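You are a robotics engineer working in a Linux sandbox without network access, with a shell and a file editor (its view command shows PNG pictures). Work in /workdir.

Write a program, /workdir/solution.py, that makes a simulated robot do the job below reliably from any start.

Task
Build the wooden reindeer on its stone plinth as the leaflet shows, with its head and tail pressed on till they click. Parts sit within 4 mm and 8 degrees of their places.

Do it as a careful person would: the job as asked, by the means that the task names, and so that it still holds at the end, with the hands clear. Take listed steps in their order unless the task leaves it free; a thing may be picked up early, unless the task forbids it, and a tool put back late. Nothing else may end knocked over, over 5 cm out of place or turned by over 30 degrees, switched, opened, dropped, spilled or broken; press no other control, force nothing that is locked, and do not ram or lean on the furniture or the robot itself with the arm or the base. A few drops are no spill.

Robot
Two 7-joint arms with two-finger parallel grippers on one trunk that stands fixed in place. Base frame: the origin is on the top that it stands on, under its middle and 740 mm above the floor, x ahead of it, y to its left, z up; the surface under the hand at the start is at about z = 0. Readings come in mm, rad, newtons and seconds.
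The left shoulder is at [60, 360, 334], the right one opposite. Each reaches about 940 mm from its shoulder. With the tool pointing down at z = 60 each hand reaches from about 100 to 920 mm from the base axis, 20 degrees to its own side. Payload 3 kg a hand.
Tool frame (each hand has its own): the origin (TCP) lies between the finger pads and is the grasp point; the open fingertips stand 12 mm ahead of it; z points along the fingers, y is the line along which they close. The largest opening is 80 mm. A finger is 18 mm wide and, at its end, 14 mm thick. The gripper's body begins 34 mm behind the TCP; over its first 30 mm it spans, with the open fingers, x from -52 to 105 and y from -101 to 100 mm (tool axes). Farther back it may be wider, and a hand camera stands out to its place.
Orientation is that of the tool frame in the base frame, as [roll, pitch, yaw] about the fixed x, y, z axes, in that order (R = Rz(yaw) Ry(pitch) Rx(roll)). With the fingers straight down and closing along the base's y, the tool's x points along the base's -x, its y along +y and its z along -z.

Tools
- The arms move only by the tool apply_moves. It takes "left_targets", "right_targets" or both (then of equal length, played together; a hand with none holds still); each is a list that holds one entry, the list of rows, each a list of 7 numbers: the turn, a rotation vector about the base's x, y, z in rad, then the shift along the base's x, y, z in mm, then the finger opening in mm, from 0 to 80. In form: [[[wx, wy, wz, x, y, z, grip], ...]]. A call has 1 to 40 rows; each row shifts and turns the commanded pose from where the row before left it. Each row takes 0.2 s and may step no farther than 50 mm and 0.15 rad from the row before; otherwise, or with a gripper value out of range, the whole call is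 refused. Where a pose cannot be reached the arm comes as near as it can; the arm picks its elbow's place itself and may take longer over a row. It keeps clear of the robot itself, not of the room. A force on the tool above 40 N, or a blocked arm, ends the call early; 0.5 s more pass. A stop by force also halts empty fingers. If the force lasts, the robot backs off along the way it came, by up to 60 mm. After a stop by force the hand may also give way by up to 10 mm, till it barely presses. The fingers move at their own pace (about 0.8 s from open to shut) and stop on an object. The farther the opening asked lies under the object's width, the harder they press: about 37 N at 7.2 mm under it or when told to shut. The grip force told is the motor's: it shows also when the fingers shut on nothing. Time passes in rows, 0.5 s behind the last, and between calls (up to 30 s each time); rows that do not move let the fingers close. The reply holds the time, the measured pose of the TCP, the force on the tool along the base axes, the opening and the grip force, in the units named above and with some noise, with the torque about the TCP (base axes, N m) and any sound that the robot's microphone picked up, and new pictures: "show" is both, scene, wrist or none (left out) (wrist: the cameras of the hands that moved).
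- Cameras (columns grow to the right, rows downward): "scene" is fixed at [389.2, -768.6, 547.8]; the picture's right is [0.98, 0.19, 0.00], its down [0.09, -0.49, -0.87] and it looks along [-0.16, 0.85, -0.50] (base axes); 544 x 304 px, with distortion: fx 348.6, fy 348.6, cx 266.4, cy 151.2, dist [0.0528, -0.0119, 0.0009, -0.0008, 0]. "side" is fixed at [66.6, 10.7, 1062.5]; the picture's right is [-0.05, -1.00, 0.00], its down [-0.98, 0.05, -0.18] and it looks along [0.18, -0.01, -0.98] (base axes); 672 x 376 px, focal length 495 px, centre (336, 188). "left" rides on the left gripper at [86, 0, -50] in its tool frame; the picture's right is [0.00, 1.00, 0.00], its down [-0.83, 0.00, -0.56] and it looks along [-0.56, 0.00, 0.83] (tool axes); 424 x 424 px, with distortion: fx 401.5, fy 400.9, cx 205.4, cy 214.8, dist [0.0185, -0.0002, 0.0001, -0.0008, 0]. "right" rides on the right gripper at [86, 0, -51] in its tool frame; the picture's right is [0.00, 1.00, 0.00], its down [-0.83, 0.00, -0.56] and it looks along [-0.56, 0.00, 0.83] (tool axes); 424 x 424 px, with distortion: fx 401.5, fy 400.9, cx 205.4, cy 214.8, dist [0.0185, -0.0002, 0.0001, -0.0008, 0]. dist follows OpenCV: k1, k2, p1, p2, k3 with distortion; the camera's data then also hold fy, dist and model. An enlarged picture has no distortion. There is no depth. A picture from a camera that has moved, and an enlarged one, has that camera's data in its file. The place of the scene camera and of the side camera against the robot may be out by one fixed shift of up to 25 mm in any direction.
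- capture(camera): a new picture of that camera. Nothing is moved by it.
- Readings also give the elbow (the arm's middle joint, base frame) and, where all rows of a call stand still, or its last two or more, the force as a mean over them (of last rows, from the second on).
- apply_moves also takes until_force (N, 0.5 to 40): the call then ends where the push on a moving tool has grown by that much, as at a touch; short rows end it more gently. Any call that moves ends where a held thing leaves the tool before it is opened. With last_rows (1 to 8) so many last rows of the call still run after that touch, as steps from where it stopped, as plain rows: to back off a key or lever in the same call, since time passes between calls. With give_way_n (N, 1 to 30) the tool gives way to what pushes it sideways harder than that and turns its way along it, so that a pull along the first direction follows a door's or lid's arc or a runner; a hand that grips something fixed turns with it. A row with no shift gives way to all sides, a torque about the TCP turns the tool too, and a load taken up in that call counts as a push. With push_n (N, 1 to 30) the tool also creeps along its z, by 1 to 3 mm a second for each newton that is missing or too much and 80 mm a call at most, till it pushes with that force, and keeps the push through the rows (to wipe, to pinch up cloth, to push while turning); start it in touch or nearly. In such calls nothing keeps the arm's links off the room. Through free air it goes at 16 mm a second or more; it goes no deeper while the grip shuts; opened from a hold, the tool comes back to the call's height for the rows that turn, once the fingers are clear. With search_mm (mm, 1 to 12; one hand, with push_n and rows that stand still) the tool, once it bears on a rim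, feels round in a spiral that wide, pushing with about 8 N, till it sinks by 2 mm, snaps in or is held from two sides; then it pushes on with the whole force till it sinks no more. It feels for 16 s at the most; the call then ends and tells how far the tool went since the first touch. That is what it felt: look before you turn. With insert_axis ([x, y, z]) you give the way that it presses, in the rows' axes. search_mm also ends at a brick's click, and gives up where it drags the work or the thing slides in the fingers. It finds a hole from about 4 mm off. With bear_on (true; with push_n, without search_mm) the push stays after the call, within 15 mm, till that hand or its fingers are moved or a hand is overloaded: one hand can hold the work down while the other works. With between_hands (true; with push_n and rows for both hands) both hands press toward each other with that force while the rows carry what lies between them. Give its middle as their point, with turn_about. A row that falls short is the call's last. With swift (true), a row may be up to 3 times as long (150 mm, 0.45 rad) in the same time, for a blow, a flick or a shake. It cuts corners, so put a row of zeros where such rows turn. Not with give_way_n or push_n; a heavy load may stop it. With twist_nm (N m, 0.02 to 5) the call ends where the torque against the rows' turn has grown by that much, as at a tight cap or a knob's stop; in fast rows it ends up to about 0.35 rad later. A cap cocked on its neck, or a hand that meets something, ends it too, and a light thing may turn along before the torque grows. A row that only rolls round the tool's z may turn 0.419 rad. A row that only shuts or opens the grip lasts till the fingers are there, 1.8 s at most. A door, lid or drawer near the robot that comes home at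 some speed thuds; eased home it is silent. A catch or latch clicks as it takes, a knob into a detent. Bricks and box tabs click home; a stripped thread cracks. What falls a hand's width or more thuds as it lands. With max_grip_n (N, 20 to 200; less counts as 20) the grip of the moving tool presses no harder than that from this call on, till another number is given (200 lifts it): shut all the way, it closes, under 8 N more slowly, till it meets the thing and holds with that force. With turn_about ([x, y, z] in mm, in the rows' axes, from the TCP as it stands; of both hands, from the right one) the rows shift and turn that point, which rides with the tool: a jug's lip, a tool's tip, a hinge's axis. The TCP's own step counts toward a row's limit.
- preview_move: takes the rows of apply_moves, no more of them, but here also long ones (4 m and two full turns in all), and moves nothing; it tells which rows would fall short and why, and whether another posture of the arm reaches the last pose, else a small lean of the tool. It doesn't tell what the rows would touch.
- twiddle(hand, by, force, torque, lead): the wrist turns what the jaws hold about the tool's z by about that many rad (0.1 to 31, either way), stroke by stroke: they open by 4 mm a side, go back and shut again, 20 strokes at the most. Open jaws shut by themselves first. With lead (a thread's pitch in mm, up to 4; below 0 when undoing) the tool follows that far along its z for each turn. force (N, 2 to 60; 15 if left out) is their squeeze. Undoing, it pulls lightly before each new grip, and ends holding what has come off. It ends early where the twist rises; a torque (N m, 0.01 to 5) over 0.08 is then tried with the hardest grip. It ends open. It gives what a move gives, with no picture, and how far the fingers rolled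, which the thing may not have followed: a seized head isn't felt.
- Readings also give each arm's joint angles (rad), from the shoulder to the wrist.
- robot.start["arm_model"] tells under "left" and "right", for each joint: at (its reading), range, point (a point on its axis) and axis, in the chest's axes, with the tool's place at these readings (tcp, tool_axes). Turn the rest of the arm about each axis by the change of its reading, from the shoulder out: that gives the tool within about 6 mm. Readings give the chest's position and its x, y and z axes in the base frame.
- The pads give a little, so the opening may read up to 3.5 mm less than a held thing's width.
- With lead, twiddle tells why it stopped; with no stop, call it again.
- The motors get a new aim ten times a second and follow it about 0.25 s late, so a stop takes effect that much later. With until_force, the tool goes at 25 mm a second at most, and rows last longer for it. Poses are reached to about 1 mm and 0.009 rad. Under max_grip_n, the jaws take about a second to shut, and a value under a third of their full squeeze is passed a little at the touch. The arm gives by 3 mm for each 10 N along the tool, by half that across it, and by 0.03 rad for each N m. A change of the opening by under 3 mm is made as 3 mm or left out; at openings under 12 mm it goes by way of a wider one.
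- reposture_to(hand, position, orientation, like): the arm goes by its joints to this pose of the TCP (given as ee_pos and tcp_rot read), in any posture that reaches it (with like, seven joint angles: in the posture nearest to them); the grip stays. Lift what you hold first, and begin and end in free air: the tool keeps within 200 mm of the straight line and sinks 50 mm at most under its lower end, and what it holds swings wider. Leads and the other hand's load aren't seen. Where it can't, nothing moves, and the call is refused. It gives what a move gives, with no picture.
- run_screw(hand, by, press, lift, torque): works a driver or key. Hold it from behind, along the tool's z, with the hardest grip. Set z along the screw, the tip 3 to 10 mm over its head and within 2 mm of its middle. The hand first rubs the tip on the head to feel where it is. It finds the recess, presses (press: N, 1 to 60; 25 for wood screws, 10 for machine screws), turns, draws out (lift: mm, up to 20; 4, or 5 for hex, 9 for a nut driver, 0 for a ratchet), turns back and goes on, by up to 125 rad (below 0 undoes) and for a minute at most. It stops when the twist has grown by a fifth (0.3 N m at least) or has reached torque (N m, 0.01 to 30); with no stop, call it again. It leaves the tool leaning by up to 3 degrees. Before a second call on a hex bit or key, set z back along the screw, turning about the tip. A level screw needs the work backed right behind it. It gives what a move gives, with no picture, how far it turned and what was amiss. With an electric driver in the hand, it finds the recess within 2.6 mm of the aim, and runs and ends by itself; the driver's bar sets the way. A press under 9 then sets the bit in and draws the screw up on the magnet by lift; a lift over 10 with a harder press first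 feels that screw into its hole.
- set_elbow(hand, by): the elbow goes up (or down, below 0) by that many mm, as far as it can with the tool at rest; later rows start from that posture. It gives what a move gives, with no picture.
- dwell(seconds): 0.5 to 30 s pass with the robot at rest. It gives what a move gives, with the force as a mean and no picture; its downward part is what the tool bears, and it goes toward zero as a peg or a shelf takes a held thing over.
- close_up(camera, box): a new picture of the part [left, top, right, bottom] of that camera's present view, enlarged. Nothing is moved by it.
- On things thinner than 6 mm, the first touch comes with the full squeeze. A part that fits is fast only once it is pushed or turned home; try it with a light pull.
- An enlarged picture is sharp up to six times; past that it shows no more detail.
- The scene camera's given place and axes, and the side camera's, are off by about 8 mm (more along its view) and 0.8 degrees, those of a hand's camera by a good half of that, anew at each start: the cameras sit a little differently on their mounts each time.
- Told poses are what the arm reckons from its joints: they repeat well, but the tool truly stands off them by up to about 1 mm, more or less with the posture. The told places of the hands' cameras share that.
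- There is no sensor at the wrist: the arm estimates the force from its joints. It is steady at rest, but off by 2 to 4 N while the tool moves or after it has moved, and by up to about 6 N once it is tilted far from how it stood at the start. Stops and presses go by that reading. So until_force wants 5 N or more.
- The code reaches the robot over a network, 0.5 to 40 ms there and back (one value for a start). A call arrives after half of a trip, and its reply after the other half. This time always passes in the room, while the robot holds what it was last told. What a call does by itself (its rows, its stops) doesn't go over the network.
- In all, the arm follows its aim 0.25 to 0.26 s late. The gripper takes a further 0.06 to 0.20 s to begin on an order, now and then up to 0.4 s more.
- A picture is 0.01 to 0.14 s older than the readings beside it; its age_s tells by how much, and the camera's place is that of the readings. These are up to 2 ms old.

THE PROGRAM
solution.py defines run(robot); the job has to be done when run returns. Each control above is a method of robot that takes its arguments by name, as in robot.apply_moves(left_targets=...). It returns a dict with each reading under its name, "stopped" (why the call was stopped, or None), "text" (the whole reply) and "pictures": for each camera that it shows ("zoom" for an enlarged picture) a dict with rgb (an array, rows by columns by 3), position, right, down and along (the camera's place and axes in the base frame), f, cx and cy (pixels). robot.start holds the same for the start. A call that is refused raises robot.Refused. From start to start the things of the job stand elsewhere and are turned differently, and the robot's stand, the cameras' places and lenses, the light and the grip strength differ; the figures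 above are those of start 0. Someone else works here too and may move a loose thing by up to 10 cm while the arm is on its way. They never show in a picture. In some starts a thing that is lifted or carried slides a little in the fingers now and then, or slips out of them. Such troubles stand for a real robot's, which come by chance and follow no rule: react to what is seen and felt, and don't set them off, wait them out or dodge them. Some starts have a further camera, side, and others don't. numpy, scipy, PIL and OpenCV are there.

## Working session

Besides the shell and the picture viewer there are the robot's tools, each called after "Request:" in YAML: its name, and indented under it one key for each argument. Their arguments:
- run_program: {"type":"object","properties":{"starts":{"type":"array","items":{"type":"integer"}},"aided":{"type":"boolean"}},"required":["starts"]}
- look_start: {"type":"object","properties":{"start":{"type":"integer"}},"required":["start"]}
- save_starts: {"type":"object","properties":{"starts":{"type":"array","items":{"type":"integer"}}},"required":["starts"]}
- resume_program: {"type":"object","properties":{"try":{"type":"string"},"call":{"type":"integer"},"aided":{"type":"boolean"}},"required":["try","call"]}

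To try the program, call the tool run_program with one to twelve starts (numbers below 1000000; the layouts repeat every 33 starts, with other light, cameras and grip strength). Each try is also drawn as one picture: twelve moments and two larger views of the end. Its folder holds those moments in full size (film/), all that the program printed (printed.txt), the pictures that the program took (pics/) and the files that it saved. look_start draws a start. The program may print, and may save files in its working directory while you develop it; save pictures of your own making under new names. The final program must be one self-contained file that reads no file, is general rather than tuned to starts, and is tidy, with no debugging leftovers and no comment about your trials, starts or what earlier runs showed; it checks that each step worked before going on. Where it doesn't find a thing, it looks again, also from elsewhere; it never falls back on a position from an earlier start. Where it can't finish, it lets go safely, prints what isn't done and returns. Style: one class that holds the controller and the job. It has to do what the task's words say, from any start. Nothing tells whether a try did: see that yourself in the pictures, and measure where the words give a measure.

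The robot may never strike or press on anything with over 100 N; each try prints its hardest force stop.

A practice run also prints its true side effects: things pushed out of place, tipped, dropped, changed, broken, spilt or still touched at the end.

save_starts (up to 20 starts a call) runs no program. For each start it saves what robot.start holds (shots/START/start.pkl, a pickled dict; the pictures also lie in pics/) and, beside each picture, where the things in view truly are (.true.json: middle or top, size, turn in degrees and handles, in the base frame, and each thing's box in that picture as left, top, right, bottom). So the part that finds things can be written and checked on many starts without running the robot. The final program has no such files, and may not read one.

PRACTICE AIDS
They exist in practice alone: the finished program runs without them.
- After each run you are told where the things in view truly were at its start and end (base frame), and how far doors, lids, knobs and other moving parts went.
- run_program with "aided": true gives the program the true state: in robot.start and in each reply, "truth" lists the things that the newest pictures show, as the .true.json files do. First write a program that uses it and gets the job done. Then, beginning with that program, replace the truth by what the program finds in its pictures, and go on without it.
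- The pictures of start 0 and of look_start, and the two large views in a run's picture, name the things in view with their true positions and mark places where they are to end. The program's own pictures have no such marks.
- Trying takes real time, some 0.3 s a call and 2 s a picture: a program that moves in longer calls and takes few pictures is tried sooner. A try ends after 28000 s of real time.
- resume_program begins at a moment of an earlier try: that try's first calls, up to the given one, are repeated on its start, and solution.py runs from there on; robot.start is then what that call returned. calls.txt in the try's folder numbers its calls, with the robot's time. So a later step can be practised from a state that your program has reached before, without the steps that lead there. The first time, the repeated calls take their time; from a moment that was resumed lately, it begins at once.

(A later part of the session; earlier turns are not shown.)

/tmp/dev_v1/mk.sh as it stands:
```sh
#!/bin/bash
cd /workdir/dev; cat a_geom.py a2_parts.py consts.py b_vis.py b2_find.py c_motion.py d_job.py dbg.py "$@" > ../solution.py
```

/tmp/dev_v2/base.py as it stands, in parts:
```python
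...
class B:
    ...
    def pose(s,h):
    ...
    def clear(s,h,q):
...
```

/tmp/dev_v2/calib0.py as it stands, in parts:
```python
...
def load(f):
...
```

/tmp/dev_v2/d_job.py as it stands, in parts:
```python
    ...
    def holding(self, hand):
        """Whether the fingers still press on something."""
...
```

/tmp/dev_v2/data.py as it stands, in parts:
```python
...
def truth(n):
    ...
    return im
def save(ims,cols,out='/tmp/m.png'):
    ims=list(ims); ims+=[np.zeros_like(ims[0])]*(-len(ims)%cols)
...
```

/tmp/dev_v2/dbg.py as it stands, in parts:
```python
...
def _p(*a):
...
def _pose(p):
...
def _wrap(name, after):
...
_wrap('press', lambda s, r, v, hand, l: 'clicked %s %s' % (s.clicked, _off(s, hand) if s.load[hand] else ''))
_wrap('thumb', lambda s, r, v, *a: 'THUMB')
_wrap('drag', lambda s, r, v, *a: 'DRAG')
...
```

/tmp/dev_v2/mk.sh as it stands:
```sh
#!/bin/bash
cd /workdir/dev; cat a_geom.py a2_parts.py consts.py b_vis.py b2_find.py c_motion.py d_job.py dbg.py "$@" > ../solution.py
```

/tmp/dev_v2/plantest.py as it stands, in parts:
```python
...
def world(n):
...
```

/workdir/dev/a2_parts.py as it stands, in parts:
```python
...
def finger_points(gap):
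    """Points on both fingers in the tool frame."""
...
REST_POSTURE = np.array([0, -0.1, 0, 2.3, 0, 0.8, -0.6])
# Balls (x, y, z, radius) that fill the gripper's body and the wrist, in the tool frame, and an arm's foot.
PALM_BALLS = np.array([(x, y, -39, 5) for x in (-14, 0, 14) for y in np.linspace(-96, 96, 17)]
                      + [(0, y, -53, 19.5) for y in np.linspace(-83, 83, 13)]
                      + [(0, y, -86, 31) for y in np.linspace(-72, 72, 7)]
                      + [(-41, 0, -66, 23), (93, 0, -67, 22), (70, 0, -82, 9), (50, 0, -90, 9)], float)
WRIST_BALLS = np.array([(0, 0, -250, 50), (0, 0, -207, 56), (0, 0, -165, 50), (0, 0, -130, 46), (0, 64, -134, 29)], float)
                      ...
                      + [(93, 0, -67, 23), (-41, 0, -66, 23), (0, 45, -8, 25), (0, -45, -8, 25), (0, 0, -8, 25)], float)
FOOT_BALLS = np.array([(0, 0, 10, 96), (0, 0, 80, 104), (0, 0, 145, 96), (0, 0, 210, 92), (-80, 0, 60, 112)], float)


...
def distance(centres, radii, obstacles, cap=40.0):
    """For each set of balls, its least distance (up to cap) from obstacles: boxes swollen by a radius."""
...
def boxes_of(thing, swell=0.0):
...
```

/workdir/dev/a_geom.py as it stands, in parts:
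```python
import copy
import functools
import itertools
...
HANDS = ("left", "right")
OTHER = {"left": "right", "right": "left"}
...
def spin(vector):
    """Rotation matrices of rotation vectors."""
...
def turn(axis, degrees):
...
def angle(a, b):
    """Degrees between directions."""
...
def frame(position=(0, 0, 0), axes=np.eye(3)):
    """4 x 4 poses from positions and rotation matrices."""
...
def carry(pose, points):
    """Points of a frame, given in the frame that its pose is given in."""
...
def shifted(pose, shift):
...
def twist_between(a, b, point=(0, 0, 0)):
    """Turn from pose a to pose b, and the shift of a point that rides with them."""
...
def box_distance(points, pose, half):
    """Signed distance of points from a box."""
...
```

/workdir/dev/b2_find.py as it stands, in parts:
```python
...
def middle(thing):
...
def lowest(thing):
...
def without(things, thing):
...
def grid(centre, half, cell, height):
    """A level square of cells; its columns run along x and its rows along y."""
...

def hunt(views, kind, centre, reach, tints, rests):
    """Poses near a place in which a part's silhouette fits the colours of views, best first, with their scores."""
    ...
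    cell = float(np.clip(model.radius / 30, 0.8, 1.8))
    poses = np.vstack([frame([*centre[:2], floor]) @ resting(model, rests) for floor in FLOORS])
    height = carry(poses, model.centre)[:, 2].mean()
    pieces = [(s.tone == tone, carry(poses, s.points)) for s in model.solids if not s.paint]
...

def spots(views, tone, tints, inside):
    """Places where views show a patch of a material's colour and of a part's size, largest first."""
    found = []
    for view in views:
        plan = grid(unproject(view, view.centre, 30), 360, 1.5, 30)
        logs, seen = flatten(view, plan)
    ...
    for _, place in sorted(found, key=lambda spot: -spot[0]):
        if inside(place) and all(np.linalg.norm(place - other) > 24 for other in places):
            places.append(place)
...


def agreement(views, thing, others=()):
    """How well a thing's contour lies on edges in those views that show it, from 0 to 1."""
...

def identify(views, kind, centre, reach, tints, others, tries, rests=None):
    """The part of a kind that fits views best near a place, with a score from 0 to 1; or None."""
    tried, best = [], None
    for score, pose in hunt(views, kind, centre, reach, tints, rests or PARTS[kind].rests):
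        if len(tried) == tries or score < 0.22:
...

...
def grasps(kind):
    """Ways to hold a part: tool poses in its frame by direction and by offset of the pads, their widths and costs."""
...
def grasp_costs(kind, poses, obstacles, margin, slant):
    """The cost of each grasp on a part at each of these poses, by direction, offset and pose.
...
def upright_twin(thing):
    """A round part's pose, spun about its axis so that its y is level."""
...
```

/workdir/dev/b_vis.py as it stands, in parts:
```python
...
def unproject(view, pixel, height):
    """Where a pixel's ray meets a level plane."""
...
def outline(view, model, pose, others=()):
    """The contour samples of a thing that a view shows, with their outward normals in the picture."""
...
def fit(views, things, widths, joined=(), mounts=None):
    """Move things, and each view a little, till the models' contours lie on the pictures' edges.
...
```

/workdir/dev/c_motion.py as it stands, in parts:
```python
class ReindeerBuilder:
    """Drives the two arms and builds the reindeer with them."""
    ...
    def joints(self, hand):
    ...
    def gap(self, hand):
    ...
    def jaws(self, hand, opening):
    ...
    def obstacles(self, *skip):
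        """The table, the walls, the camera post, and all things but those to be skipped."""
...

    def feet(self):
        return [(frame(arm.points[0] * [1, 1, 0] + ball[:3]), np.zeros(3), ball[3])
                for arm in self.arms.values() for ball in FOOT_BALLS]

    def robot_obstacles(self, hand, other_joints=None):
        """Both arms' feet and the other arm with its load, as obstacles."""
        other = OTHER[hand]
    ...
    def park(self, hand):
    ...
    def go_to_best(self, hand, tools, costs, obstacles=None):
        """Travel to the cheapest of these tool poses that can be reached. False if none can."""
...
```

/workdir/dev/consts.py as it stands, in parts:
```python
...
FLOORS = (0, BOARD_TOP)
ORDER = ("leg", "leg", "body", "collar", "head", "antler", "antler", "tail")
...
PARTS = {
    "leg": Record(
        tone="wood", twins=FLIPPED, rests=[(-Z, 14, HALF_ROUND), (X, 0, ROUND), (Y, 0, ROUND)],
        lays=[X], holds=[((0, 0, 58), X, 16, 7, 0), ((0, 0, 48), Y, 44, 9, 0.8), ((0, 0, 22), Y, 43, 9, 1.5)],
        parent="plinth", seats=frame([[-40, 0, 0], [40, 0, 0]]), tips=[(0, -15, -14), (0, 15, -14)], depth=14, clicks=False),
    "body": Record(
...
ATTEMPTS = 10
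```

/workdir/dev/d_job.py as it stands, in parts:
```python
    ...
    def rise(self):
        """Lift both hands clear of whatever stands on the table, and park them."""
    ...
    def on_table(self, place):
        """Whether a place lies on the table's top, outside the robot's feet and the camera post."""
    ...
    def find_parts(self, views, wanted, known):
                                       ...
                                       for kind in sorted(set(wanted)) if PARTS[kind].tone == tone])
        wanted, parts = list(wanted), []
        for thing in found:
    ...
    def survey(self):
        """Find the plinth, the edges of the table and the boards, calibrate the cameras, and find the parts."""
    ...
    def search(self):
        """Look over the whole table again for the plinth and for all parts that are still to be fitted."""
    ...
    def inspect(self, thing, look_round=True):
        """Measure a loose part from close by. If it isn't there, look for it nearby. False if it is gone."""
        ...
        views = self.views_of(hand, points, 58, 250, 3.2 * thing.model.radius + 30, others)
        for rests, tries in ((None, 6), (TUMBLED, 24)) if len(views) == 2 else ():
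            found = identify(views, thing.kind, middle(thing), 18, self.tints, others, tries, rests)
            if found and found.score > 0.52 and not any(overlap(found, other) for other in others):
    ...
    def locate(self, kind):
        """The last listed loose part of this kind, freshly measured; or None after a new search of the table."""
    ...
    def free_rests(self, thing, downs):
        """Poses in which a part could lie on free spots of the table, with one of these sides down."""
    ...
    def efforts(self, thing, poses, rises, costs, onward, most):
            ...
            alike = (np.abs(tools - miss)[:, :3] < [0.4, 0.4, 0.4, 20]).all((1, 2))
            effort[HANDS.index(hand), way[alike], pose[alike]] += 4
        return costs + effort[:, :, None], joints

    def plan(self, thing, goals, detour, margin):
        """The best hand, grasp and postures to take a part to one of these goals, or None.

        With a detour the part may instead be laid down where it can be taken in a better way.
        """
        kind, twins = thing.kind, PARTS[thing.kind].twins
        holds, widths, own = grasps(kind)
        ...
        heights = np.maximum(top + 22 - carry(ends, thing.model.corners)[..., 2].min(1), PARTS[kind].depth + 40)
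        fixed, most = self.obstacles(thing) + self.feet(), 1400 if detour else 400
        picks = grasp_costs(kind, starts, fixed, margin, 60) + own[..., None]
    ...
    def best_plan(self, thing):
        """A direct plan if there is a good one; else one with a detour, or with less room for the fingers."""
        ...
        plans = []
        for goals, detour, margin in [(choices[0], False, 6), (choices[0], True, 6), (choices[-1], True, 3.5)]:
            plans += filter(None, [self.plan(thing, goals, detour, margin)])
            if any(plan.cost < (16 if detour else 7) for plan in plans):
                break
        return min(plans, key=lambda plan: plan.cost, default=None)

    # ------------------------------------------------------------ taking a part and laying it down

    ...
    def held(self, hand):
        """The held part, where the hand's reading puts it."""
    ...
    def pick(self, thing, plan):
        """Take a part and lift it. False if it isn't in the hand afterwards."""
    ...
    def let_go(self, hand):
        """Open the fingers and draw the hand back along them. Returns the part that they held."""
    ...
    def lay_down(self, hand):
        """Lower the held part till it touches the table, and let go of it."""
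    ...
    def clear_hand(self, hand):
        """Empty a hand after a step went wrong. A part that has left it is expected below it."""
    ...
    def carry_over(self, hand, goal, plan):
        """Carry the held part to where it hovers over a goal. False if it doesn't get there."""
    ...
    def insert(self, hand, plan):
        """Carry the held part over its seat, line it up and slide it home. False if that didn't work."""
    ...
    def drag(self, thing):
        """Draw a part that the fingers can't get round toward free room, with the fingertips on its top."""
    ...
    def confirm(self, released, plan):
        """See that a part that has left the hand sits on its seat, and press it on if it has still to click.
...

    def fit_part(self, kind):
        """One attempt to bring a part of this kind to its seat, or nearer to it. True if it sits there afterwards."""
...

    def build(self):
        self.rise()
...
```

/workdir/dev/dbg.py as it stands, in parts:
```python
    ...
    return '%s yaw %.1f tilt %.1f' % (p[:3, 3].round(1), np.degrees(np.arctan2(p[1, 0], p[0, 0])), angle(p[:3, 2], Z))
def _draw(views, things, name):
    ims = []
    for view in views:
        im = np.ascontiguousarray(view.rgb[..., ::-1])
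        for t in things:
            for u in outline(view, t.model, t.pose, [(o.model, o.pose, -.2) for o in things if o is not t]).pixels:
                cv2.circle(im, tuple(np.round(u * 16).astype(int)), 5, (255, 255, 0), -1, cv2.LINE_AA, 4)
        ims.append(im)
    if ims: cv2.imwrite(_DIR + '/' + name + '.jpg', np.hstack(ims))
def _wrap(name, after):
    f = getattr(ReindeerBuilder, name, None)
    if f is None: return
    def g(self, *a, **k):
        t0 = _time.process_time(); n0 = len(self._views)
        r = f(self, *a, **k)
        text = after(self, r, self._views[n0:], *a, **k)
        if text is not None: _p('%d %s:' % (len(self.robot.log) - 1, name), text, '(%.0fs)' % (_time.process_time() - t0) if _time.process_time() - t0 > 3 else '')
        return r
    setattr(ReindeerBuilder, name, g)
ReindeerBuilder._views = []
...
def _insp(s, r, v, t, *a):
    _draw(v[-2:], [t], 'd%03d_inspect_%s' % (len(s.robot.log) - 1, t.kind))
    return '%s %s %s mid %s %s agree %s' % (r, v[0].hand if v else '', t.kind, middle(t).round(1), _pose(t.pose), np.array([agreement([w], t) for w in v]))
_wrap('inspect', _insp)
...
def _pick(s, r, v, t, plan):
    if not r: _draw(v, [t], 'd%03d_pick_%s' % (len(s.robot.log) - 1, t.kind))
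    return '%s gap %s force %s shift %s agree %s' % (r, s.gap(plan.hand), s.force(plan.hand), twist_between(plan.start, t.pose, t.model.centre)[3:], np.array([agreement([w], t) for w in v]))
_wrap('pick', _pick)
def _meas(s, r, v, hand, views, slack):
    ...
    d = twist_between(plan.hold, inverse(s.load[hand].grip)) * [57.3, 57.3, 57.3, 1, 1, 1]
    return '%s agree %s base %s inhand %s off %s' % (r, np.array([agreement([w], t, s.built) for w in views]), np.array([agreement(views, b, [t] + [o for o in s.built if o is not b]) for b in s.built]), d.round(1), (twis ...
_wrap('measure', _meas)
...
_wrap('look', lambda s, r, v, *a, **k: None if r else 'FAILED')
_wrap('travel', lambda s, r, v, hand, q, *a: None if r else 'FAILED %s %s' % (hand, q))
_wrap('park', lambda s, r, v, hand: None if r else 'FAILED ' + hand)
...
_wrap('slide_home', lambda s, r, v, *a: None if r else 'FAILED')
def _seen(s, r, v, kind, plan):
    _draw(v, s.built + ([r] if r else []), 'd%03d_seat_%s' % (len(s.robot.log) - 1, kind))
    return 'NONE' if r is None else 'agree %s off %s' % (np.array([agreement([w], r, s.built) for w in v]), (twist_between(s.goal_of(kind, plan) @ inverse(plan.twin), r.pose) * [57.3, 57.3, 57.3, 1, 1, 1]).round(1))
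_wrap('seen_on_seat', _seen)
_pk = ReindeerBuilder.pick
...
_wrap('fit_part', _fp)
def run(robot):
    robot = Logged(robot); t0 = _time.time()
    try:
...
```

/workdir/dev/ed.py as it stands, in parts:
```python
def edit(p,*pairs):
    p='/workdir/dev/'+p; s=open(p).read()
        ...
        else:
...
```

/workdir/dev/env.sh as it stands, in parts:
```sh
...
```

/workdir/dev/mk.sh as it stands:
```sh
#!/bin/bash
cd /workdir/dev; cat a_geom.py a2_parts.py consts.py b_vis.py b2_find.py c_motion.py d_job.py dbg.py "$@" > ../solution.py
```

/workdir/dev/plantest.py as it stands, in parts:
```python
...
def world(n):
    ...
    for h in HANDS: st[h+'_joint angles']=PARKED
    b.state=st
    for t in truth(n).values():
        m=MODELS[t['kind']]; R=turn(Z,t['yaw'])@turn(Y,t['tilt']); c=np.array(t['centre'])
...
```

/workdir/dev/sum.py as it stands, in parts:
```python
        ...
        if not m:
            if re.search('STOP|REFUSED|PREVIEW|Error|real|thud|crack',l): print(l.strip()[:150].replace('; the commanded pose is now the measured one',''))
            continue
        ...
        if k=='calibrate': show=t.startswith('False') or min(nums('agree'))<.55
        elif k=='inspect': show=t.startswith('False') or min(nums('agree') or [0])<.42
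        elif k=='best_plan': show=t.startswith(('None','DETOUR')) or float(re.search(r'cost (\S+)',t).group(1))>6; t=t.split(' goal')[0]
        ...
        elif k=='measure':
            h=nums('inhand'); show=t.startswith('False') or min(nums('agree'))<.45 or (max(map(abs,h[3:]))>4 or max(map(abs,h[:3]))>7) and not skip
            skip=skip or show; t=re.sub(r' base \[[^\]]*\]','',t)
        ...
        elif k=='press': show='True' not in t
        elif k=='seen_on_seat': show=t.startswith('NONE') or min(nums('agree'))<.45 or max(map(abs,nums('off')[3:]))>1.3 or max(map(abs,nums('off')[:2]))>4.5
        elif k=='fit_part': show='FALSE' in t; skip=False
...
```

```bash
cd /workdir && . dev/env.sh && python3 - <<'E'
from ed import edit
edit('b2_find.py',
("def hunt(views, kind, centre, reach, tints, rests):","def hunt(views, kind, centre, reach, tints, floors, rests):"),
("for floor in FLOORS])\n","for floor in floors])\n"),
("others, tries, rests=None):","others, tries, floors, rests=None):"),
("tints, rests or PARTS","tints, floors, rests or PARTS"),
("def spots(views, tone, tints, inside):","def spots(views, tone, tints, height):"),
("grid(unproject(view, view.centre, 30), 360, 1.5, 30)","grid(unproject(view, view.centre, height), 360, 1.5, height)"),
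("if inside(place) and all(","if all("),
)
edit('d_job.py',
(("        found = []\n        for tone in sorted","        wanted, parts ="),'''        backs, found = [thing for thing in self.built if thing.kind == "body"], []
        for tone in sorted({PARTS[kind].tone for kind in wanted}):
            places = [(place, FLOORS) for place in spots(views, tone, self.tints, 30) if self.on_table(place)]
            for body in backs if tone != "wood" else ():
                top = carry(body.pose, [0, 0, 40])[2]
                places += [(place, (top,)) for place in spots(views, tone, self.tints, top + 8)
                           if box_distance(np.r_[place, top], *boxes_of(body)[0][:2]) < 10]
            found += filter(None, [identify(views, kind, place, 26, self.tints, known, 3, floors)
                                   for place, floors in places for kind in sorted(set(wanted)) if PARTS[kind].tone == tone])
'''),
("        for rests, tries in (","        floors = FLOORS if lowest(thing) < 50 else lowest(thing) + np.array([0, 12])\n        for rests, tries in ("),
("others, tries, rests)","others, tries, floors, rests)"),
(("    def build(",None),'''    def attempt(self, kind):
        """Fit a part. If an arm meets something unforeseen, empty the hands and look the table over."""
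        try:
            return self.fit_part(kind)
        except InterruptedError as error:
            print(f"Stopped: {error}.")
        for hand in HANDS:
            self.clear_hand(hand)
        self.search()
        return False

    def build(self):
        self.rise()
        self.survey()
        for kind in ORDER:
            if not any(self.attempt(kind) for _ in range(ATTEMPTS)):
                raise RuntimeError(f"the {kind} could not be fitted")
            if PARTS[kind].clicks and not self.clicked:
                print(f"The {kind} was pressed on firmly, but no click was heard.")

    def withdraw(self):
        """Lay down whatever is still held, and take both hands out of the way."""
        for step in (self.clear_hand, self.park):
            for hand in HANDS:
                with contextlib.suppress(InterruptedError, self.robot.Refused):
                    step(hand)
'''))
edit('a_geom.py',("import copy\n","import contextlib\nimport copy\n"))
edit('dbg.py',
(("def _draw(","def _wrap("),'''def _draw(views, things, name):
    ims = []
    views = [copy.copy(v) for v in views]; things = [copy.copy(t) for t in things]
    if views and len(things) > 1: fit(views, [], (3, 2, 1.2, .7), [copy.copy(t) for t in things])
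    for view in views:
        im = np.ascontiguousarray(view.rgb[..., ::-1])
        for t in things:
            for u in outline(view, t.model, t.pose, [(o.model, o.pose, -.2) for o in things if o is not t]).pixels:
                cv2.circle(im, tuple(np.round(u * 16).astype(int)), 5, (255, 255, 0), -1, cv2.LINE_AA, 4)
        ims.append(im)
    if ims: cv2.imwrite(_DIR + '/' + name + '.jpg', np.hstack(ims))
_LAST = {}
def _keep(name):
    f = globals()[name]
    def g(*a, **k):
        _LAST[name] = f(*a, **k); return _LAST[name]
    globals()[name] = g
for _n in ('identify', 'best_fit', 'fitted'): _keep(_n)
'''),
("%s %s %s mid %s %s agree %s' % (r, v[0].hand if v else '', t.kind, middle(t).round(1), _pose(t.pose), np.array([agreement([w], t) for w in v]))",
 "%s %s %s mid %s %s agree [%.2f]' % (r, v[0].hand if v else '', t.kind, middle(t).round(1), _pose(t.pose), getattr(_LAST.get('identify'), 'score', 0))"),
("twist_between(plan.start, t.pose, t.model.centre)[3:], np.array([agreement([w], t) for w in v]))","twist_between(plan.start, t.pose, t.model.centre)[3:], '[%.2f]' % _LAST['fitted'].match)"),
("'%s agree %s base %s inhand %s off %s' % (r, np.array([agreement([w], t, s.built) for w in views]), np.array([agreement(views, b, [t] + [o for o in s.built if o is not b]) for b in s.built]), d.round(1)","'%s agree [%.2f] n %d inhand %s off %s' % (bool(r), _LAST['best_fit'].match, len(views), d.round(1)"),
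(("def _seen(","_wrap('seen_on_seat'"),'''def _seen(s, r, v, kind, seat):
    _draw(v, s.built + ([r] if r else []), 'd%03d_seat_%s' % (len(s.robot.log) - 1, kind))
    return '%s agree [%.2f] n %d off %s' % ('NONE' if r is None else 'seen', _LAST['best_fit'].match, len(v), (twist_between(seat, _LAST['best_fit'].pose) * [57.3, 57.3, 57.3, 1, 1, 1]).round(1))
'''),
("_wrap('travel', lambda","_wrap('route', lambda s, r, v, hand, q, o, w, n: None if w[1] else 'LOW %s %s' % (hand, 'FAILED' if r is None else len(r)))\n_wrap('travel', lambda"),
("def run(robot):\n",'''SABOTAGE = 0.0
_rp = ReindeerBuilder.reposture
def _rp2(self, hand, joints, pose=None):
    if SABOTAGE and self.load[hand] and self.holding(hand) and self.load[hand].thing.kind not in self.__dict__.setdefault('_dropped', []) \\
            and _RNG.random() < SABOTAGE:
        self._dropped.append(self.load[hand].thing.kind)
        _rp(self, hand, self.joints(hand) + _RNG.random() * (joints - self.joints(hand)))
        if self.holding(hand):
            _p('     SABOTAGE', self.load[hand].thing.kind, middle(self.held(hand)).round())
            self.jaws(hand, self.gap(hand) + 8); self.robot.dwell(seconds=1.0); self.jaws(hand, 0)
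        self.state = dict(self.state, stopped='the held thing left the tool')
        return False
    return _rp(self, hand, joints, pose)
ReindeerBuilder.reposture = _rp2
def run(robot):
    global _RNG
    _RNG = np.random.default_rng(int(robot.start['pictures']['left']['rgb'].sum()))
'''))
edit('sum.py',("'STOP|REFUSED","'SABOT|STOP|REFUSED"),("min(nums('agree') or [0])<.42","min(nums('agree') or [0])<.58"),("min(nums('agree'))<.45 or (max","min(nums('agree'))<.63 or (max"),("min(nums('agree'))<.45 or max","min(nums('agree'))<.63 or max"))
edit('plantest.py',("    b.state=st\n","    b.state=st\n"))
E
./dev/mk.sh; python3 dev/plantest.py $(seq 0 2 32) > /tmp/o1 & python3 dev/plantest.py $(seq 1 2 31) > /tmp/o2; wait; sort -n /tmp/o1 /tmp/o2 | cut -c1-230
```

```text
0  ta:L4.4(33,60) 23s
1  co:R6.8(15,0)->[ 590. -480.] co:R3.6(45,45) 52s
2  le:R7.3(1,0)->[ 570. -371.] le:R4.2(45,45) co:L4.4(35,15) he:NONE ta:R4.1(33,60) 45s
3  le:R8.0(29,60) ta:NONE 35s
4  le:R7.5(14,15)->[ 570. -191.] le:R3.9(45,45) co:L5.5(18,60) he:L4.4(0,0) 24s
5  le:R8.1(16,15)->[ 570. -441.] le:R4.3(45,45) ta:R4.2(48,45) 22s
6  le:R4.5(30,30) 18s
7  ta:R6.0(12,15)->[210. 122.] ta:L3.5(45,45) 28s
8  ta:L5.3(18,75) 18s
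9  ta:L8.8(15,15)->[250.  46.] ta:R3.8(45,45) 23s
10  le:L5.7(44,45) 22s
11  le:NONE 27s
12  le:R8.1(16,15)->[210.  49.] le:L4.3(45,45) 23s
13  co:L6.1(30,60) 16s
14  le:R7.0(1,0)->[ 635. -311.] le:R4.3(45,45) he:L4.1(0,0) 22s
15  le:R11.2(29,30)->[215. 114.] le:L3.9(45,45) 24s
16  ta:L5.7(18,75) 15s
17  le:R8.1(14,15)->[ 590. -351.] le:R4.2(45,45) ta:R6.5(18,75) 21s
18  le:R12.0(31,30)->[ 570. -515.]TIGHT le:R5.8(45,45) co:NONE 58s
19  20s
20  co:R4.8(30,30) 24s
21  le:R5.8(14,75) 22s
22  22s
23  le:R8.3(14,15)->[ 590. -521.] le:R4.0(45,45) 30s
24  le:R4.8(44,45) ta:R4.2(33,60) 21s
25  co:L4.1(0,0) 20s
26  24s
27  26s
28  24s
29  le:R11.6(31,30)->[485. -41.] le:L6.7(15,75) co:L4.4(15,15) he:L4.2(0,0) 27s
30  co:L5.0(21,45) ta:R5.5(48,45) 17s
31  le:R8.5(44,45) co:R5.5(18,60) ta:L6.8(3,90) 26s
32  le:R7.6(16,15)->[ 570. -515.] le:R4.2(45,45) 29s
```

```bash
cd /workdir && . dev/env.sh && cat > /tmp/probe.py <<'E'
def run(robot):
    b = ReindeerBuilder(robot); b.rise(); out = []
    rng = np.random.default_rng(1)
    for hand in HANDS:
        other = OTHER[hand]; b.jaws(hand, 56)
        foot = b.arms[other].points[0] * [1, 1, 0]; side = np.sign(foot[1])
        start = frame([330, side * 80, 260], turn(Y, 180))
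        b.go_to_best(hand, start[None], np.zeros(1))
        for k in range(170):
            bearing = -side * rng.uniform(5, 85); d = turn(Z, bearing) @ X
            slant = rng.choice([0, 0, 15, 30, 45]); yaw = rng.uniform(-170, 170); z = rng.choice([10, 20, 35])
            axes = spin(np.radians(slant) * np.cross(Z, d)) @ turn(Z, yaw) @ turn(Y, 180)
            a = frame(foot + 290 * d + z * Z, axes); 
            rows = [[*map(float, twist_between(b.aim[hand], a) / 4), 56]] * 4 + [[0, 0, 0, *map(float, -6 * d), 56]] * 36
            try: text = robot.preview_move(**{hand + '_targets': [rows]})['text']
            except robot.Refused as e: text = 'REF ' + str(e)
            out.append((hand, a, d, text))
        b.park(hand)
    _pickle.dump(out, open('probe.pkl', 'wb'))
E
./dev/mk.sh /tmp/probe.py
```

```text
(no output)
```

Request:
run_program:
  starts: [0]

```text
start 0: the program ran to its end; ended at 18 s after 351 calls; force stops 0; side effects: none; picture: runs/014_start0/film.png
truly, at the start (base frame, mm): stone plinth middle [387.0, 67.0, 11.0], turned -155.0 degrees; leg pair middle [265.0, 250.0, 53.0], turned -76.0 degrees; leg pair middle [248.0, 318.0, 53.0], turned -76.0 degrees; reindeer body middle [392.0, 287.0, 60.0], turned 129.0 degrees; red collar middle [217.0, -187.0, 24.0], turned 169.0 degrees; antler middle [338.0, -213.0, 44.0], turned -79.0 degrees; antler middle [349.0, -272.0, 44.0], turned -79.0 degrees; reindeer head middle [257.0, -317.0, 34.0], turned -79.0 degrees; white tail middle [281.0, -92.0, 8.0], turned -172.0 degrees; reindeer leaflet middle [615.0, 325.0, 133.0], turned -90.0 degrees; second reindeer parts board middle [340.0, -300.0, 13.0], turned -79.0 degrees; first reindeer parts board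 middle [326.0, 353.0, 9.0], turned -76.0 degrees
truly, at the end (base frame, mm): stone plinth middle [387.0, 67.0, 11.0], turned -155.0 degrees; leg pair middle [265.0, 250.0, 53.0], turned -76.0 degrees; leg pair middle [248.0, 318.0, 53.0], turned -76.0 degrees; reindeer body middle [392.0, 287.0, 60.0], turned 129.0 degrees; red collar middle [217.0, -187.0, 24.0], turned 169.0 degrees; antler middle [338.0, -213.0, 44.0], turned -79.0 degrees; antler middle [349.0, -272.0, 44.0], turned -79.0 degrees; reindeer head middle [257.0, -317.0, 34.0], turned -79.0 degrees; white tail middle [281.0, -92.0, 8.0], turned -172.0 degrees
```

```bash
cd /workdir && . dev/env.sh && python3 - <<'E'
import pickle,re,collections
o=pickle.load(open('runs/014_start0/probe.pkl','rb'))
for x in o[:3]+o[200:202]: print(x[3][:900],'\n')
print(collections.Counter(re.sub(r'[-\d.]+','#',(re.search(r'\(row \d+: ([^;]*)',x[3]) or re.search('(.{30})',x[3])).group(1)) for x in o))
E
```

```text
left hand would fall short: row 32, 33, 34, 35, 36, 37, 38, 39, 40 (row 32: the arm would meet the robot's body; short by 8.0 mm and 0.0 rad; no clear posture reaches the last pose from here) 

left hand would fall short: row 4, 5, 6, 7, 8, 9, 10, 11, 12, 20, 21, 22, 23, 24, 25, 26, 27, 28, 29, 30, 31, 32, 33, 34, 35, 36, 37, 38, 39, 40 (row 4: the arm would meet the robot's body; short by 21.0 mm and 0.035 rad; no clear posture reaches the last pose from here) 

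left hand would fall short: row 22, 23, 24, 25, 26, 27, 28, 29, 30, 31, 32, 33, 34, 35, 36, 37, 38, 39, 40 (row 22: the arm would meet the robot's body; short by 4.0 mm and 0.0 rad; no clear posture reaches the last pose from here) 

right hand would fall short: row 30, 31, 32, 33, 34, 35, 36, 37, 38, 39, 40 (row 30: the arm would meet the robot's body; short by 6.0 mm and 0.0 rad; no clear posture reaches the last pose from here) 

right hand would fall short: row 33, 34, 35, 36, 37, 38, 39, 40 (row 33: the arm would meet the robot's body; short by 4.0 mm and 0.0 rad; no clear posture reaches the last pose from here) 

Counter({"the arm would meet the robot's body": 315, 'joint # at its end (# is at the shoulder)': 20, 'the arm would meet the other arm': 4, 'the arm is stretched': 1})
```

```bash
cd /workdir && . dev/env.sh && cat > /tmp/t7.py <<'E'
from data import *
from scipy.optimize import least_squares
o=pickle.load(open('runs/014_start0/probe.pkl','rb'))
b=ReindeerBuilder(Record(start=pickle.load(open('shots/0/start.pkl','rb'))))
T=[];meta=[]
for hand,a,d,text in o:
    m=re.search(r'short: row ([\d, ]+) \(row (\d+): ([^;]*); short by ([\d.]+)',text)
    rows=[int(x) for x in m.group(1).split(',')]
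    if 'body' not in m.group(3) or rows[0]<8 or len(rows)!=41-rows[0]: continue
    foot=b.arms[OTHER[hand]].points[0]*[1,1,0]
    T.append(shifted(a,-d*(6*(rows[0]-4)-float(m.group(4)))-foot)); meta.append((hand,np.degrees(np.arctan2(d[1],d[0]))))
T=np.array(T); print(len(T),b.arms['left'].points[:2])
OLD=np.array([(0, 0, 10, 88), (0, 0, 75, 76), (0, 0, 145, 66), (0, 0, 210, 66), (-80, 0, 45, 88)], float)
obs=[(frame(x[:3]),np.zeros(3),x[3]+8) for x in OLD]
groups={'fing':(finger_points(56),0.),'palm':(PALM_BALLS[:-4,:3],PALM_BALLS[:-4,3]),'knob':(PALM_BALLS[-4:-3,:3],PALM_BALLS[-4:-3,3]),'cam':(PALM_BALLS[-3:,:3],PALM_BALLS[-3:,3]),'wrist':(WRIST_BALLS[:,:3],WRIST_BALLS[:,3])}
R=np.array([distance(carry(T,p),r,obs,200) for p,r in groups.values()]).T
for i,k in enumerate(groups):
    sel=(R-[0,20,20,20,20]).argmin(1)==i
    if sel.any(): print(k,sel.sum(),np.percentile(R[sel,i],[0,10,50,90,100]))
import matplotlib; matplotlib.use('Agg'); import matplotlib.pyplot as plt
f,ax=plt.subplots(1,2,figsize=(14,6))
for t,m in zip(T,meta):
    P=np.vstack([np.c_[finger_points(56),np.zeros(len(finger_points(56)))],PALM_BALLS,WRIST_BALLS]); w=carry(t,P[:,:3]); r=np.hypot(w[:,0],w[:,1])-P[:,3]; k=r.argmin()
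    g=0 if k<len(finger_points(56)) else 1 if k<len(P)-9 else 2 if k==len(P)-9 else 3 if k<len(P)-5 else 4
    ax[0].plot(r[k],w[k,2],'.',color='rgbmk'[g]); ax[1].plot(m[1],r[k],'.',color='rgbmk'[g])
ax[0].grid();ax[1].grid(); plt.savefig('/tmp/m.png',dpi=80); pickle.dump((T,meta),open('/tmp/probeT.pkl','wb'))
E
rm -f /tmp/m.png; python3 /tmp/t7.py
```

```text
254 [[ 59.96 360.22 334.  ]
 [ 59.96 360.22 334.  ]]
fing 24 [-0.3   2.38  9.17 18.11 19.58]
palm 122 [  5.02  14.09  19.67  27.99 136.85]
knob 43 [ 9.34 11.06 19.61 26.59 30.35]
cam 65 [14.   16.64 21.24 27.57 96.21]Traceback (most recent call last):
  File "/tmp/t7.py", line 20, in <module>
    import matplotlib; matplotlib.use('Agg'); import matplotlib.pyplot as plt
    ^^^^^^^^^^^^^^^^^
ModuleNotFoundError: No module named 'matplotlib'
```

View /tmp/m.png

```text
The path /tmp/m.png does not exist. Please provide a valid path.
```

```bash
cd /workdir && . dev/env.sh && cat > /tmp/t8.py <<'E'
from data import *
from scipy.optimize import least_squares
T,meta=pickle.load(open('/tmp/probeT.pkl','rb'))
F=finger_points(56); P=np.vstack([np.c_[F,np.zeros(len(F))],PALM_BALLS]); g=np.r_[np.zeros(len(F),int),np.ones(len(PALM_BALLS)-4,int),2,3,3,3]
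W=carry(T,P[:,:3]); r=np.hypot(W[...,0],W[...,1])-P[:,3]; k=r.argmin(1); i=np.arange(len(T))
for gi in range(4):
    for lo,hi in ((0,25),(25,50),(50,75),(75,100),(100,130),(130,200)):
        s=(g[k]==gi)&(W[i,k,2]>=lo)&(W[i,k,2]<hi)
        if s.sum(): print(gi,lo,s.sum(),np.percentile(r[i,k][s],[0,25,50,75,100]).round())
def res(x,full=False):
    balls=x[:9].reshape(3,3); sw=np.r_[0,x[9:12]][g]
    d=np.min([np.linalg.norm(W-[bx,0,bz],axis=2)-br for bx,bz,br in balls],0)-P[:,3]-sw
    return (d.min(1),g[d.argmin(1)]) if full else d.min(1)
x=least_squares(lambda x:np.r_[res(x),0.02*(x-x0)],x0:=np.array([0,10,96,0,75,90,0,145,85,10,10,10.]),loss='soft_l1',f_scale=2).x
print(x.round(1)); d,gg=res(x,True)
for gi in range(4): print(gi,(gg==gi).sum(),np.percentile(d[gg==gi],[0,10,50,90,97]).round(1) if (gg==gi).any() else '')
be=np.array([abs(m[1]) for m in meta])
for lo in range(0,90,15): s=(be>=lo)&(be<lo+15); print(lo,np.percentile(d[s],[10,50,90]).round(1))
E
python3 /tmp/t8.py
```

```text
Traceback (most recent call last):
  File "/tmp/t8.py", line 3, in <module>
    T,meta=pickle.load(open('/tmp/probeT.pkl','rb'))
                       ~~~~^^^^^^^^^^^^^^^^^^^^^^^^
FileNotFoundError: [Errno 2] No such file or directory: '/tmp/probeT.pkl'
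```

```bash
cd /workdir && . dev/env.sh && sed -i '/^import matplotlib/,$d' /tmp/t7.py && echo "pickle.dump((T,meta),open('/tmp/probeT.pkl','wb'))" >> /tmp/t7.py && python3 /tmp/t7.py >/dev/null && python3 /tmp/t8.py
```

```text
0 0 13 [ 95.  97.  98.  99. 103.]
0 25 18 [ 97. 102. 106. 107. 108.]
0 50 6 [105. 106. 107. 107. 108.]
1 25 7 [103. 103. 103. 105. 106.]
1 50 16 [ 98. 100. 103. 104. 130.]
1 75 41 [ 94. 100. 101. 103. 152.]
1 100 41 [ 94.  99. 101. 105. 108.]
1 130 9 [ 99. 100. 101. 101. 101.]
2 75 27 [ 93.  96. 100. 102. 231.]
2 100 10 [ 96. 100. 103. 105. 107.]
3 75 19 [ 98. 100. 101. 102. 104.]
3 100 37 [ 95.  99. 101. 102. 176.]
3 130 10 [ 96.  97.  99. 101. 103.]
[  2.   54.9 105.1   1.9  88.2 103.3   1.1 122.9 103.   -2.7  -3.8  -3.3]
0 48 [-5.7 -3.7  0.   2.5  3.4]
1 107 [-8.  -3.3  0.2  3.3  5.6]
2 35 [-7.6 -6.2  0.3  4.8  6.7]
3 64 [-4.3 -2.9  0.1  2.6 39.2]
0 [-4.1 -1.2  0.6]
15 [-4.6 -1.1  2.4]
30 [-3.3  0.4  2.7]
45 [-2.7  0.9  4.9]
60 [-3.5  0.5  4.6]
75 [-3.6 -0.6  2. ]
```

```bash
cd /workdir && . dev/env.sh && python3 - <<'E'
from ed import edit
edit('a2_parts.py',("FOOT_BALLS = np.array([(0, 0, 10, 96), (0, 0, 80, 104), (0, 0, 145, 96), (0, 0, 210, 92), (-80, 0, 60, 112)], float)\n",""),
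("the wrist, in the tool frame, and an arm's foot.","the wrist, in the tool frame."))
edit('c_motion.py',(("    def feet(","    def robot_obstacles"),'''    def feet(self):
        """The columns of both arms, as far round them as the arms' controller keeps clear."""
        return [(frame(arm.points[0] * [1, 1, 0] + centre), np.array(half), swell) for arm in self.arms.values()
                for centre, half, swell in (([0, 0, 120], [0, 0, 80], 101.5), ([-80, 0, 45], [0, 0, 0], 104))]

'''))
E
./dev/mk.sh; python3 dev/plantest.py 2 3 4 5 10 12 14 17 21 > /tmp/o1 & python3 dev/plantest.py 11 15 18 23 24 29 31 32 1 > /tmp/o2; wait; sort -n /tmp/o1 /tmp/o2 | cut -c1-230; python3 - <<'E'
from data import *
for n in (2,11,18,15,29,31,3):
    for t in truth(n).values():
        for f in ((60,360),(60,-360)):
            d=np.array(t['centre'][:2])-f
            if np.linalg.norm(d)<175 and t['kind']!='board': print(n,t['kind'],np.round(t['centre']),'dist %.0f bearing %.0f yaw %.0f tilt %.0f'%(np.linalg.norm(d),np.degrees(np.arctan2(d[1],d[0])),t['yaw'],t['tilt']))
E
```

```text
1  co:R6.7(15,0)->[ 590. -480.] co:R3.6(45,45) 58s
2  le:R7.3(1,0)->[ 570. -371.] le:R4.2(45,45) co:L5.1(37,15) he:NONE ta:R4.1(33,60) 58s
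3  le:NONE he:L5.4(30,30) ta:NONE 45s
4  le:R7.4(14,15)->[ 570. -191.] le:R3.9(45,45) co:L5.5(18,60) he:L4.4(0,0) 29s
5  le:R8.4(16,15)->[ 570. -441.] le:R4.3(45,45) ta:R4.3(48,45) 26s
10  le:L5.7(44,45) 25s
11  le:R11.6(31,30)->[ 590. -131.] le:R4.8(45,45) 33s
12  le:R7.7(16,15)->[570. -91.] le:R4.3(45,45) 28s
14  le:R7.3(1,0)->[185. 139.] le:L3.8(45,45) he:R4.2(15,15) 25s
15  le:NONE 34s
17  le:R8.0(14,15)->[ 570. -561.] le:R3.9(45,45) ta:R6.6(18,75) 26s
18  le:R10.7(16,15)->[270. -35.] le:R5.7(30,60) co:NONE 61s
21  le:R5.8(14,75) 24s
23  le:R8.6(14,15)->[ 590. -521.] le:R4.1(45,45) 31s
24  le:R5.0(44,45) ta:R4.2(33,60) 19s
29  le:R11.5(31,30)->[485. -41.] le:R6.5(0,0)->[165. 139.] le:L4.2(45,45) co:L4.9(30,30) he:L4.1(0,0) 33s
31  le:R7.0(29,60) co:R5.5(18,60) ta:L6.8(3,90) 24s
32  le:R7.5(16,15)->[ 570. -515.] le:R4.3(45,45) 29s
2 collar [ 141. -233.   17.] dist 151 bearing 57 yaw 52 tilt 49
2 head [ 201. -317.   34.] dist 147 bearing 17 yaw -93 tilt 0
11 leg [114. 218.   8.] dist 152 bearing -69 yaw 54 tilt 89
18 leg [ 88. 220.   8.] dist 143 bearing -79 yaw 81 tilt 89
18 collar [ 165. -269.    6.] dist 139 bearing 41 yaw -171 tilt 0
29 collar [ 115. -223.    6.] dist 148 bearing 68 yaw 101 tilt 0
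29 head [ 221. -300.   34.] dist 172 bearing 20 yaw -98 tilt 0
3 leg [146. 243.   8.] dist 145 bearing -54 yaw -5 tilt 89
```

```bash
cd /workdir && . dev/env.sh && python3 - <<'E'
from ed import edit
edit('c_motion.py',("def feet(self):","def feet(self, leave=0.0):"),("np.array(half), swell) for arm","np.array(half), swell - leave) for arm"),
("controller keeps clear.","controller keeps clear, less some leave."))
edit('d_job.py',("def plan(self, thing, goals, detour, margin):","def plan(self, thing, goals, detour, tight):"),
('''taken in a better way.
''','''taken in a better way.
        A tight plan leaves less room round the hand.
'''),
("fixed, most = self.obstacles(thing) + self.feet(), 1400 if detour else 400","fixed, margin, most = self.obstacles(thing) + self.feet(7 * tight), 3.5 if tight else 6, 1400 if detour else 400"),
("for goals, detour, margin in [(choices[0], False, 6), (choices[0], True, 6), (choices[-1], True, 3.5)]:","for goals, detour, tight in [(choices[0], False, False), (choices[0], True, False), (choices[-1], True, True)]:"),
("self.plan(thing, goals, detour, margin)","self.plan(thing, goals, detour, tight)"),
("        return min(plans, key=lambda plan: plan.cost, default=None)","        return min((plan for plan in plans if plan.cost < 22), key=lambda plan: plan.cost, default=None)"),
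("pose[alike]] += 4","pose[alike]] += 7"),
)
E
./dev/mk.sh; python3 dev/plantest.py 2 3  > /tmp/o1 & python3 dev/plantest.py 15 18 > /tmp/o2; wait; sort -n /tmp/o1 /tmp/o2 | cut -c1-230; cat > /tmp/t9.py <<'E'
from plantest import *
for n,kind in ((3,'tail'),(18,'collar'),(15,'leg'),(2,'head')):
    b=world(n); thing=min((t for t in b.loose if t.kind==kind),key=lambda t:t.pose[2,2])
    P=carry(thing.pose,thing.model.skin)
    print(n,kind,middle(thing).round(),[(o.kind,int(distance(P[None],0.,boxes_of(o),99)[0])) for o in b.boards+b.loose if o is not thing and distance(P[None],0.,boxes_of(o),99)[0]<60],distance(P[None],0.,b.feet(),99))
E
python3 /tmp/t9.py
```

```text
2  le:R7.3(1,0)->[ 570. -371.] le:R4.2(45,45) co:L5.1(37,15) he:NONE ta:R4.1(33,60) 59s
3  le:R7.9(14,75)TIGHT he:L5.4(30,30) ta:NONE 40s
15  le:R9.0(29,30)->[215. 114.]TIGHT le:R3.9(45,45) 40s
18  le:R10.7(16,15)->[270. -35.] le:R5.7(30,60) co:NONE 53s
3 tail [ 441. -193.    8.] [('board', 3)] [99.]
18 collar [ 165. -269.    6.] [('board', 34)] [23.39]
15 leg [131. 188.   8.] [] [61.6]
2 head [ 201. -317.   34.] [('board', 0), ('collar', 44), ('antler', 48)] [30.35]
```

```bash
cd /workdir && . dev/env.sh && grep -A1 "inspect: True right head" runs/013_start68/trace.txt | grep best_plan | cut -c1-200; cat > /tmp/t9.py <<'E'
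from plantest import *
for n,kind in ((18,'collar'),(2,'head'),(3,'tail')):
    b=world(n); b.loose=[t for t in b.loose if ORDER.index(t.kind)>=ORDER.index(kind)]; thing=min((t for t in b.loose if t.kind==kind),key=lambda t:t.pose[2,2])
    starts=upright_twin(thing)@PARTS[kind].twins; holds,widths,own=grasps(kind)
    print(n,kind,[(o.kind,middle(o).round()) for o in b.loose])
    for skip in [None]+[o for o in b.loose+b.boards if o is not thing]+['feet']:
        c=grasp_costs(kind,starts,b.obstacles(thing,skip)+([] if skip=='feet' else b.feet(7)),3.5,60)+own[...,None]
        way,off,pose=np.nonzero(np.isfinite(c))
        print('  without',getattr(skip,'kind',skip),len(way),c.min().round(1),sorted(set(zip(widths[way].tolist(),angle((starts[pose]@holds[way,off])[:,:3,2],-Z).round().tolist())))[:8])
E
python3 /tmp/t9.py
```

```text
329 best_plan: left cost 3.5 w 69 hold [16.5  1.5 19.9] slant 30 30 goal [346.2 -64.2 163.6] yaw -126.5 tilt 0.1 q [ 0.81  1.07  0.6   1.4  -0.05  0.98  1.18] [0.77 0.39 0.2  1.9  0.09 1.35 0.29] 
341 best_plan: left cost 3.7 w 69 hold [16.5  1.5 19.9] slant 30 30 goal [346.2 -64.2 163.6] yaw -126.5 tilt 0.1 q [ 0.85  1.05  0.55  1.4   0.01  0.98 -2.  ] [ 0.55  0.42  0.44  1.9   0.    1.35 -2.7
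18 collar [('collar', array([ 165., -269.,    6.])), ('antler', array([ 358., -172.,   44.])), ('antler', array([ 368., -231.,   44.])), ('head', array([ 273., -272.,   34.])), ('tail', array([ 359., -303.,   26.]))]
  without None 0 inf []
  without antler 0 inf []
  without antler 0 inf []
  without head 60 2.0 [(36, 15.0), (36, 30.0), (36, 45.0)]
  without tail 0 inf []
  without board 24 2.1 [(36, 30.0)]
  without board 0 inf []
  without feet 2848 0.7 [(36, 0.0), (36, 15.0), (36, 30.0), (36, 45.0)]
2 head [('antler', array([ 304., -235.,   44.])), ('antler', array([ 301., -295.,   44.])), ('head', array([ 201., -317.,   34.])), ('tail', array([ 339., -489.,    8.]))]
  without None 0 inf []
  without antler 0 inf []
  without antler 66 1.8 [(69, 15.0), (69, 30.0), (69, 45.0)]
  without tail 0 inf []
  without board 0 inf []
  without feet 336 0.5 [(34, 15.0), (34, 30.0), (34, 45.0), (69, 0.0), (69, 15.0), (69, 30.0), (69, 45.0), (69, 60.0)]
3 tail [('tail', array([ 441., -193.,    8.]))]
  without None 0 inf []
  without board 2920 0.5 [(17, 3.0), (17, 12.0), (17, 18.0), (17, 27.0), (17, 33.0), (17, 42.0), (17, 48.0), (40, 3.0)]
  without board 0 inf []
  without feet 0 inf []
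```

```bash
cd /workdir && . dev/env.sh && python3 - <<'E'
from ed import edit
edit('d_job.py',
("    # ------------------------------------------------------------ taking a part and laying it down",'''    def blocker(self, thing):
        """The loose part that most keeps the fingers from a part, or None."""
        starts, own = upright_twin(thing) @ PARTS[thing.kind].twins, grasps(thing.kind)[2][..., None]
        near = [None] + [other for other in without(self.loose, thing) if np.linalg.norm(middle(other) - middle(thing)) < 220]
        costs = [(grasp_costs(thing.kind, starts, self.obstacles(thing, other) + self.feet(), 6, 60) + own).min() + bool(other)
                 for other in near]
        return near[int(np.argmin(costs))]

    # ------------------------------------------------------------ taking a part and laying it down'''),
(("    def fit_part(","    def attempt("),'''    def lay_aside(self, thing, plan):
        """Take a part to the place on the table that a plan has for it."""
        if self.pick(thing, plan) and self.carry_over(plan.hand, plan.goal, plan):
            self.lay_down(plan.hand)
        self.clear_hand(plan.hand)

    def make_room(self, thing):
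        """Free a part that can't be taken: lay aside what is in the way, or else drag the part itself away."""
        other = self.blocker(thing)
        plan = other and self.inspect(other) and self.plan(other, self.free_rests(other, PARTS[other.kind].lays), False, False)
        if plan:
            self.lay_aside(other, plan)
        else:
            self.drag(thing)

    def fit_part(self, kind):
        """One attempt to bring a part of this kind to its seat, or nearer to it. True if it sits there afterwards."""
        thing = self.locate(kind)
        if thing is None:
            return False
        plan = self.best_plan(thing)
        if plan is None:
            self.make_room(thing)
        elif not plan.final:
            self.lay_aside(thing, plan)
        elif self.pick(thing, plan) and (self.insert(plan.hand, plan) or not self.holding(plan.hand)):
            return self.confirm(self.let_go(plan.hand), plan)
        else:
            self.clear_hand(plan.hand)
        return False

'''))
edit('dbg.py',("_wrap('thumb',","_wrap('blocker', lambda s, r, v, *a: str(r and r.kind))\n_wrap('thumb',"))
E
./dev/mk.sh; python3 -c "import solution"
```

```text
(no output)
```

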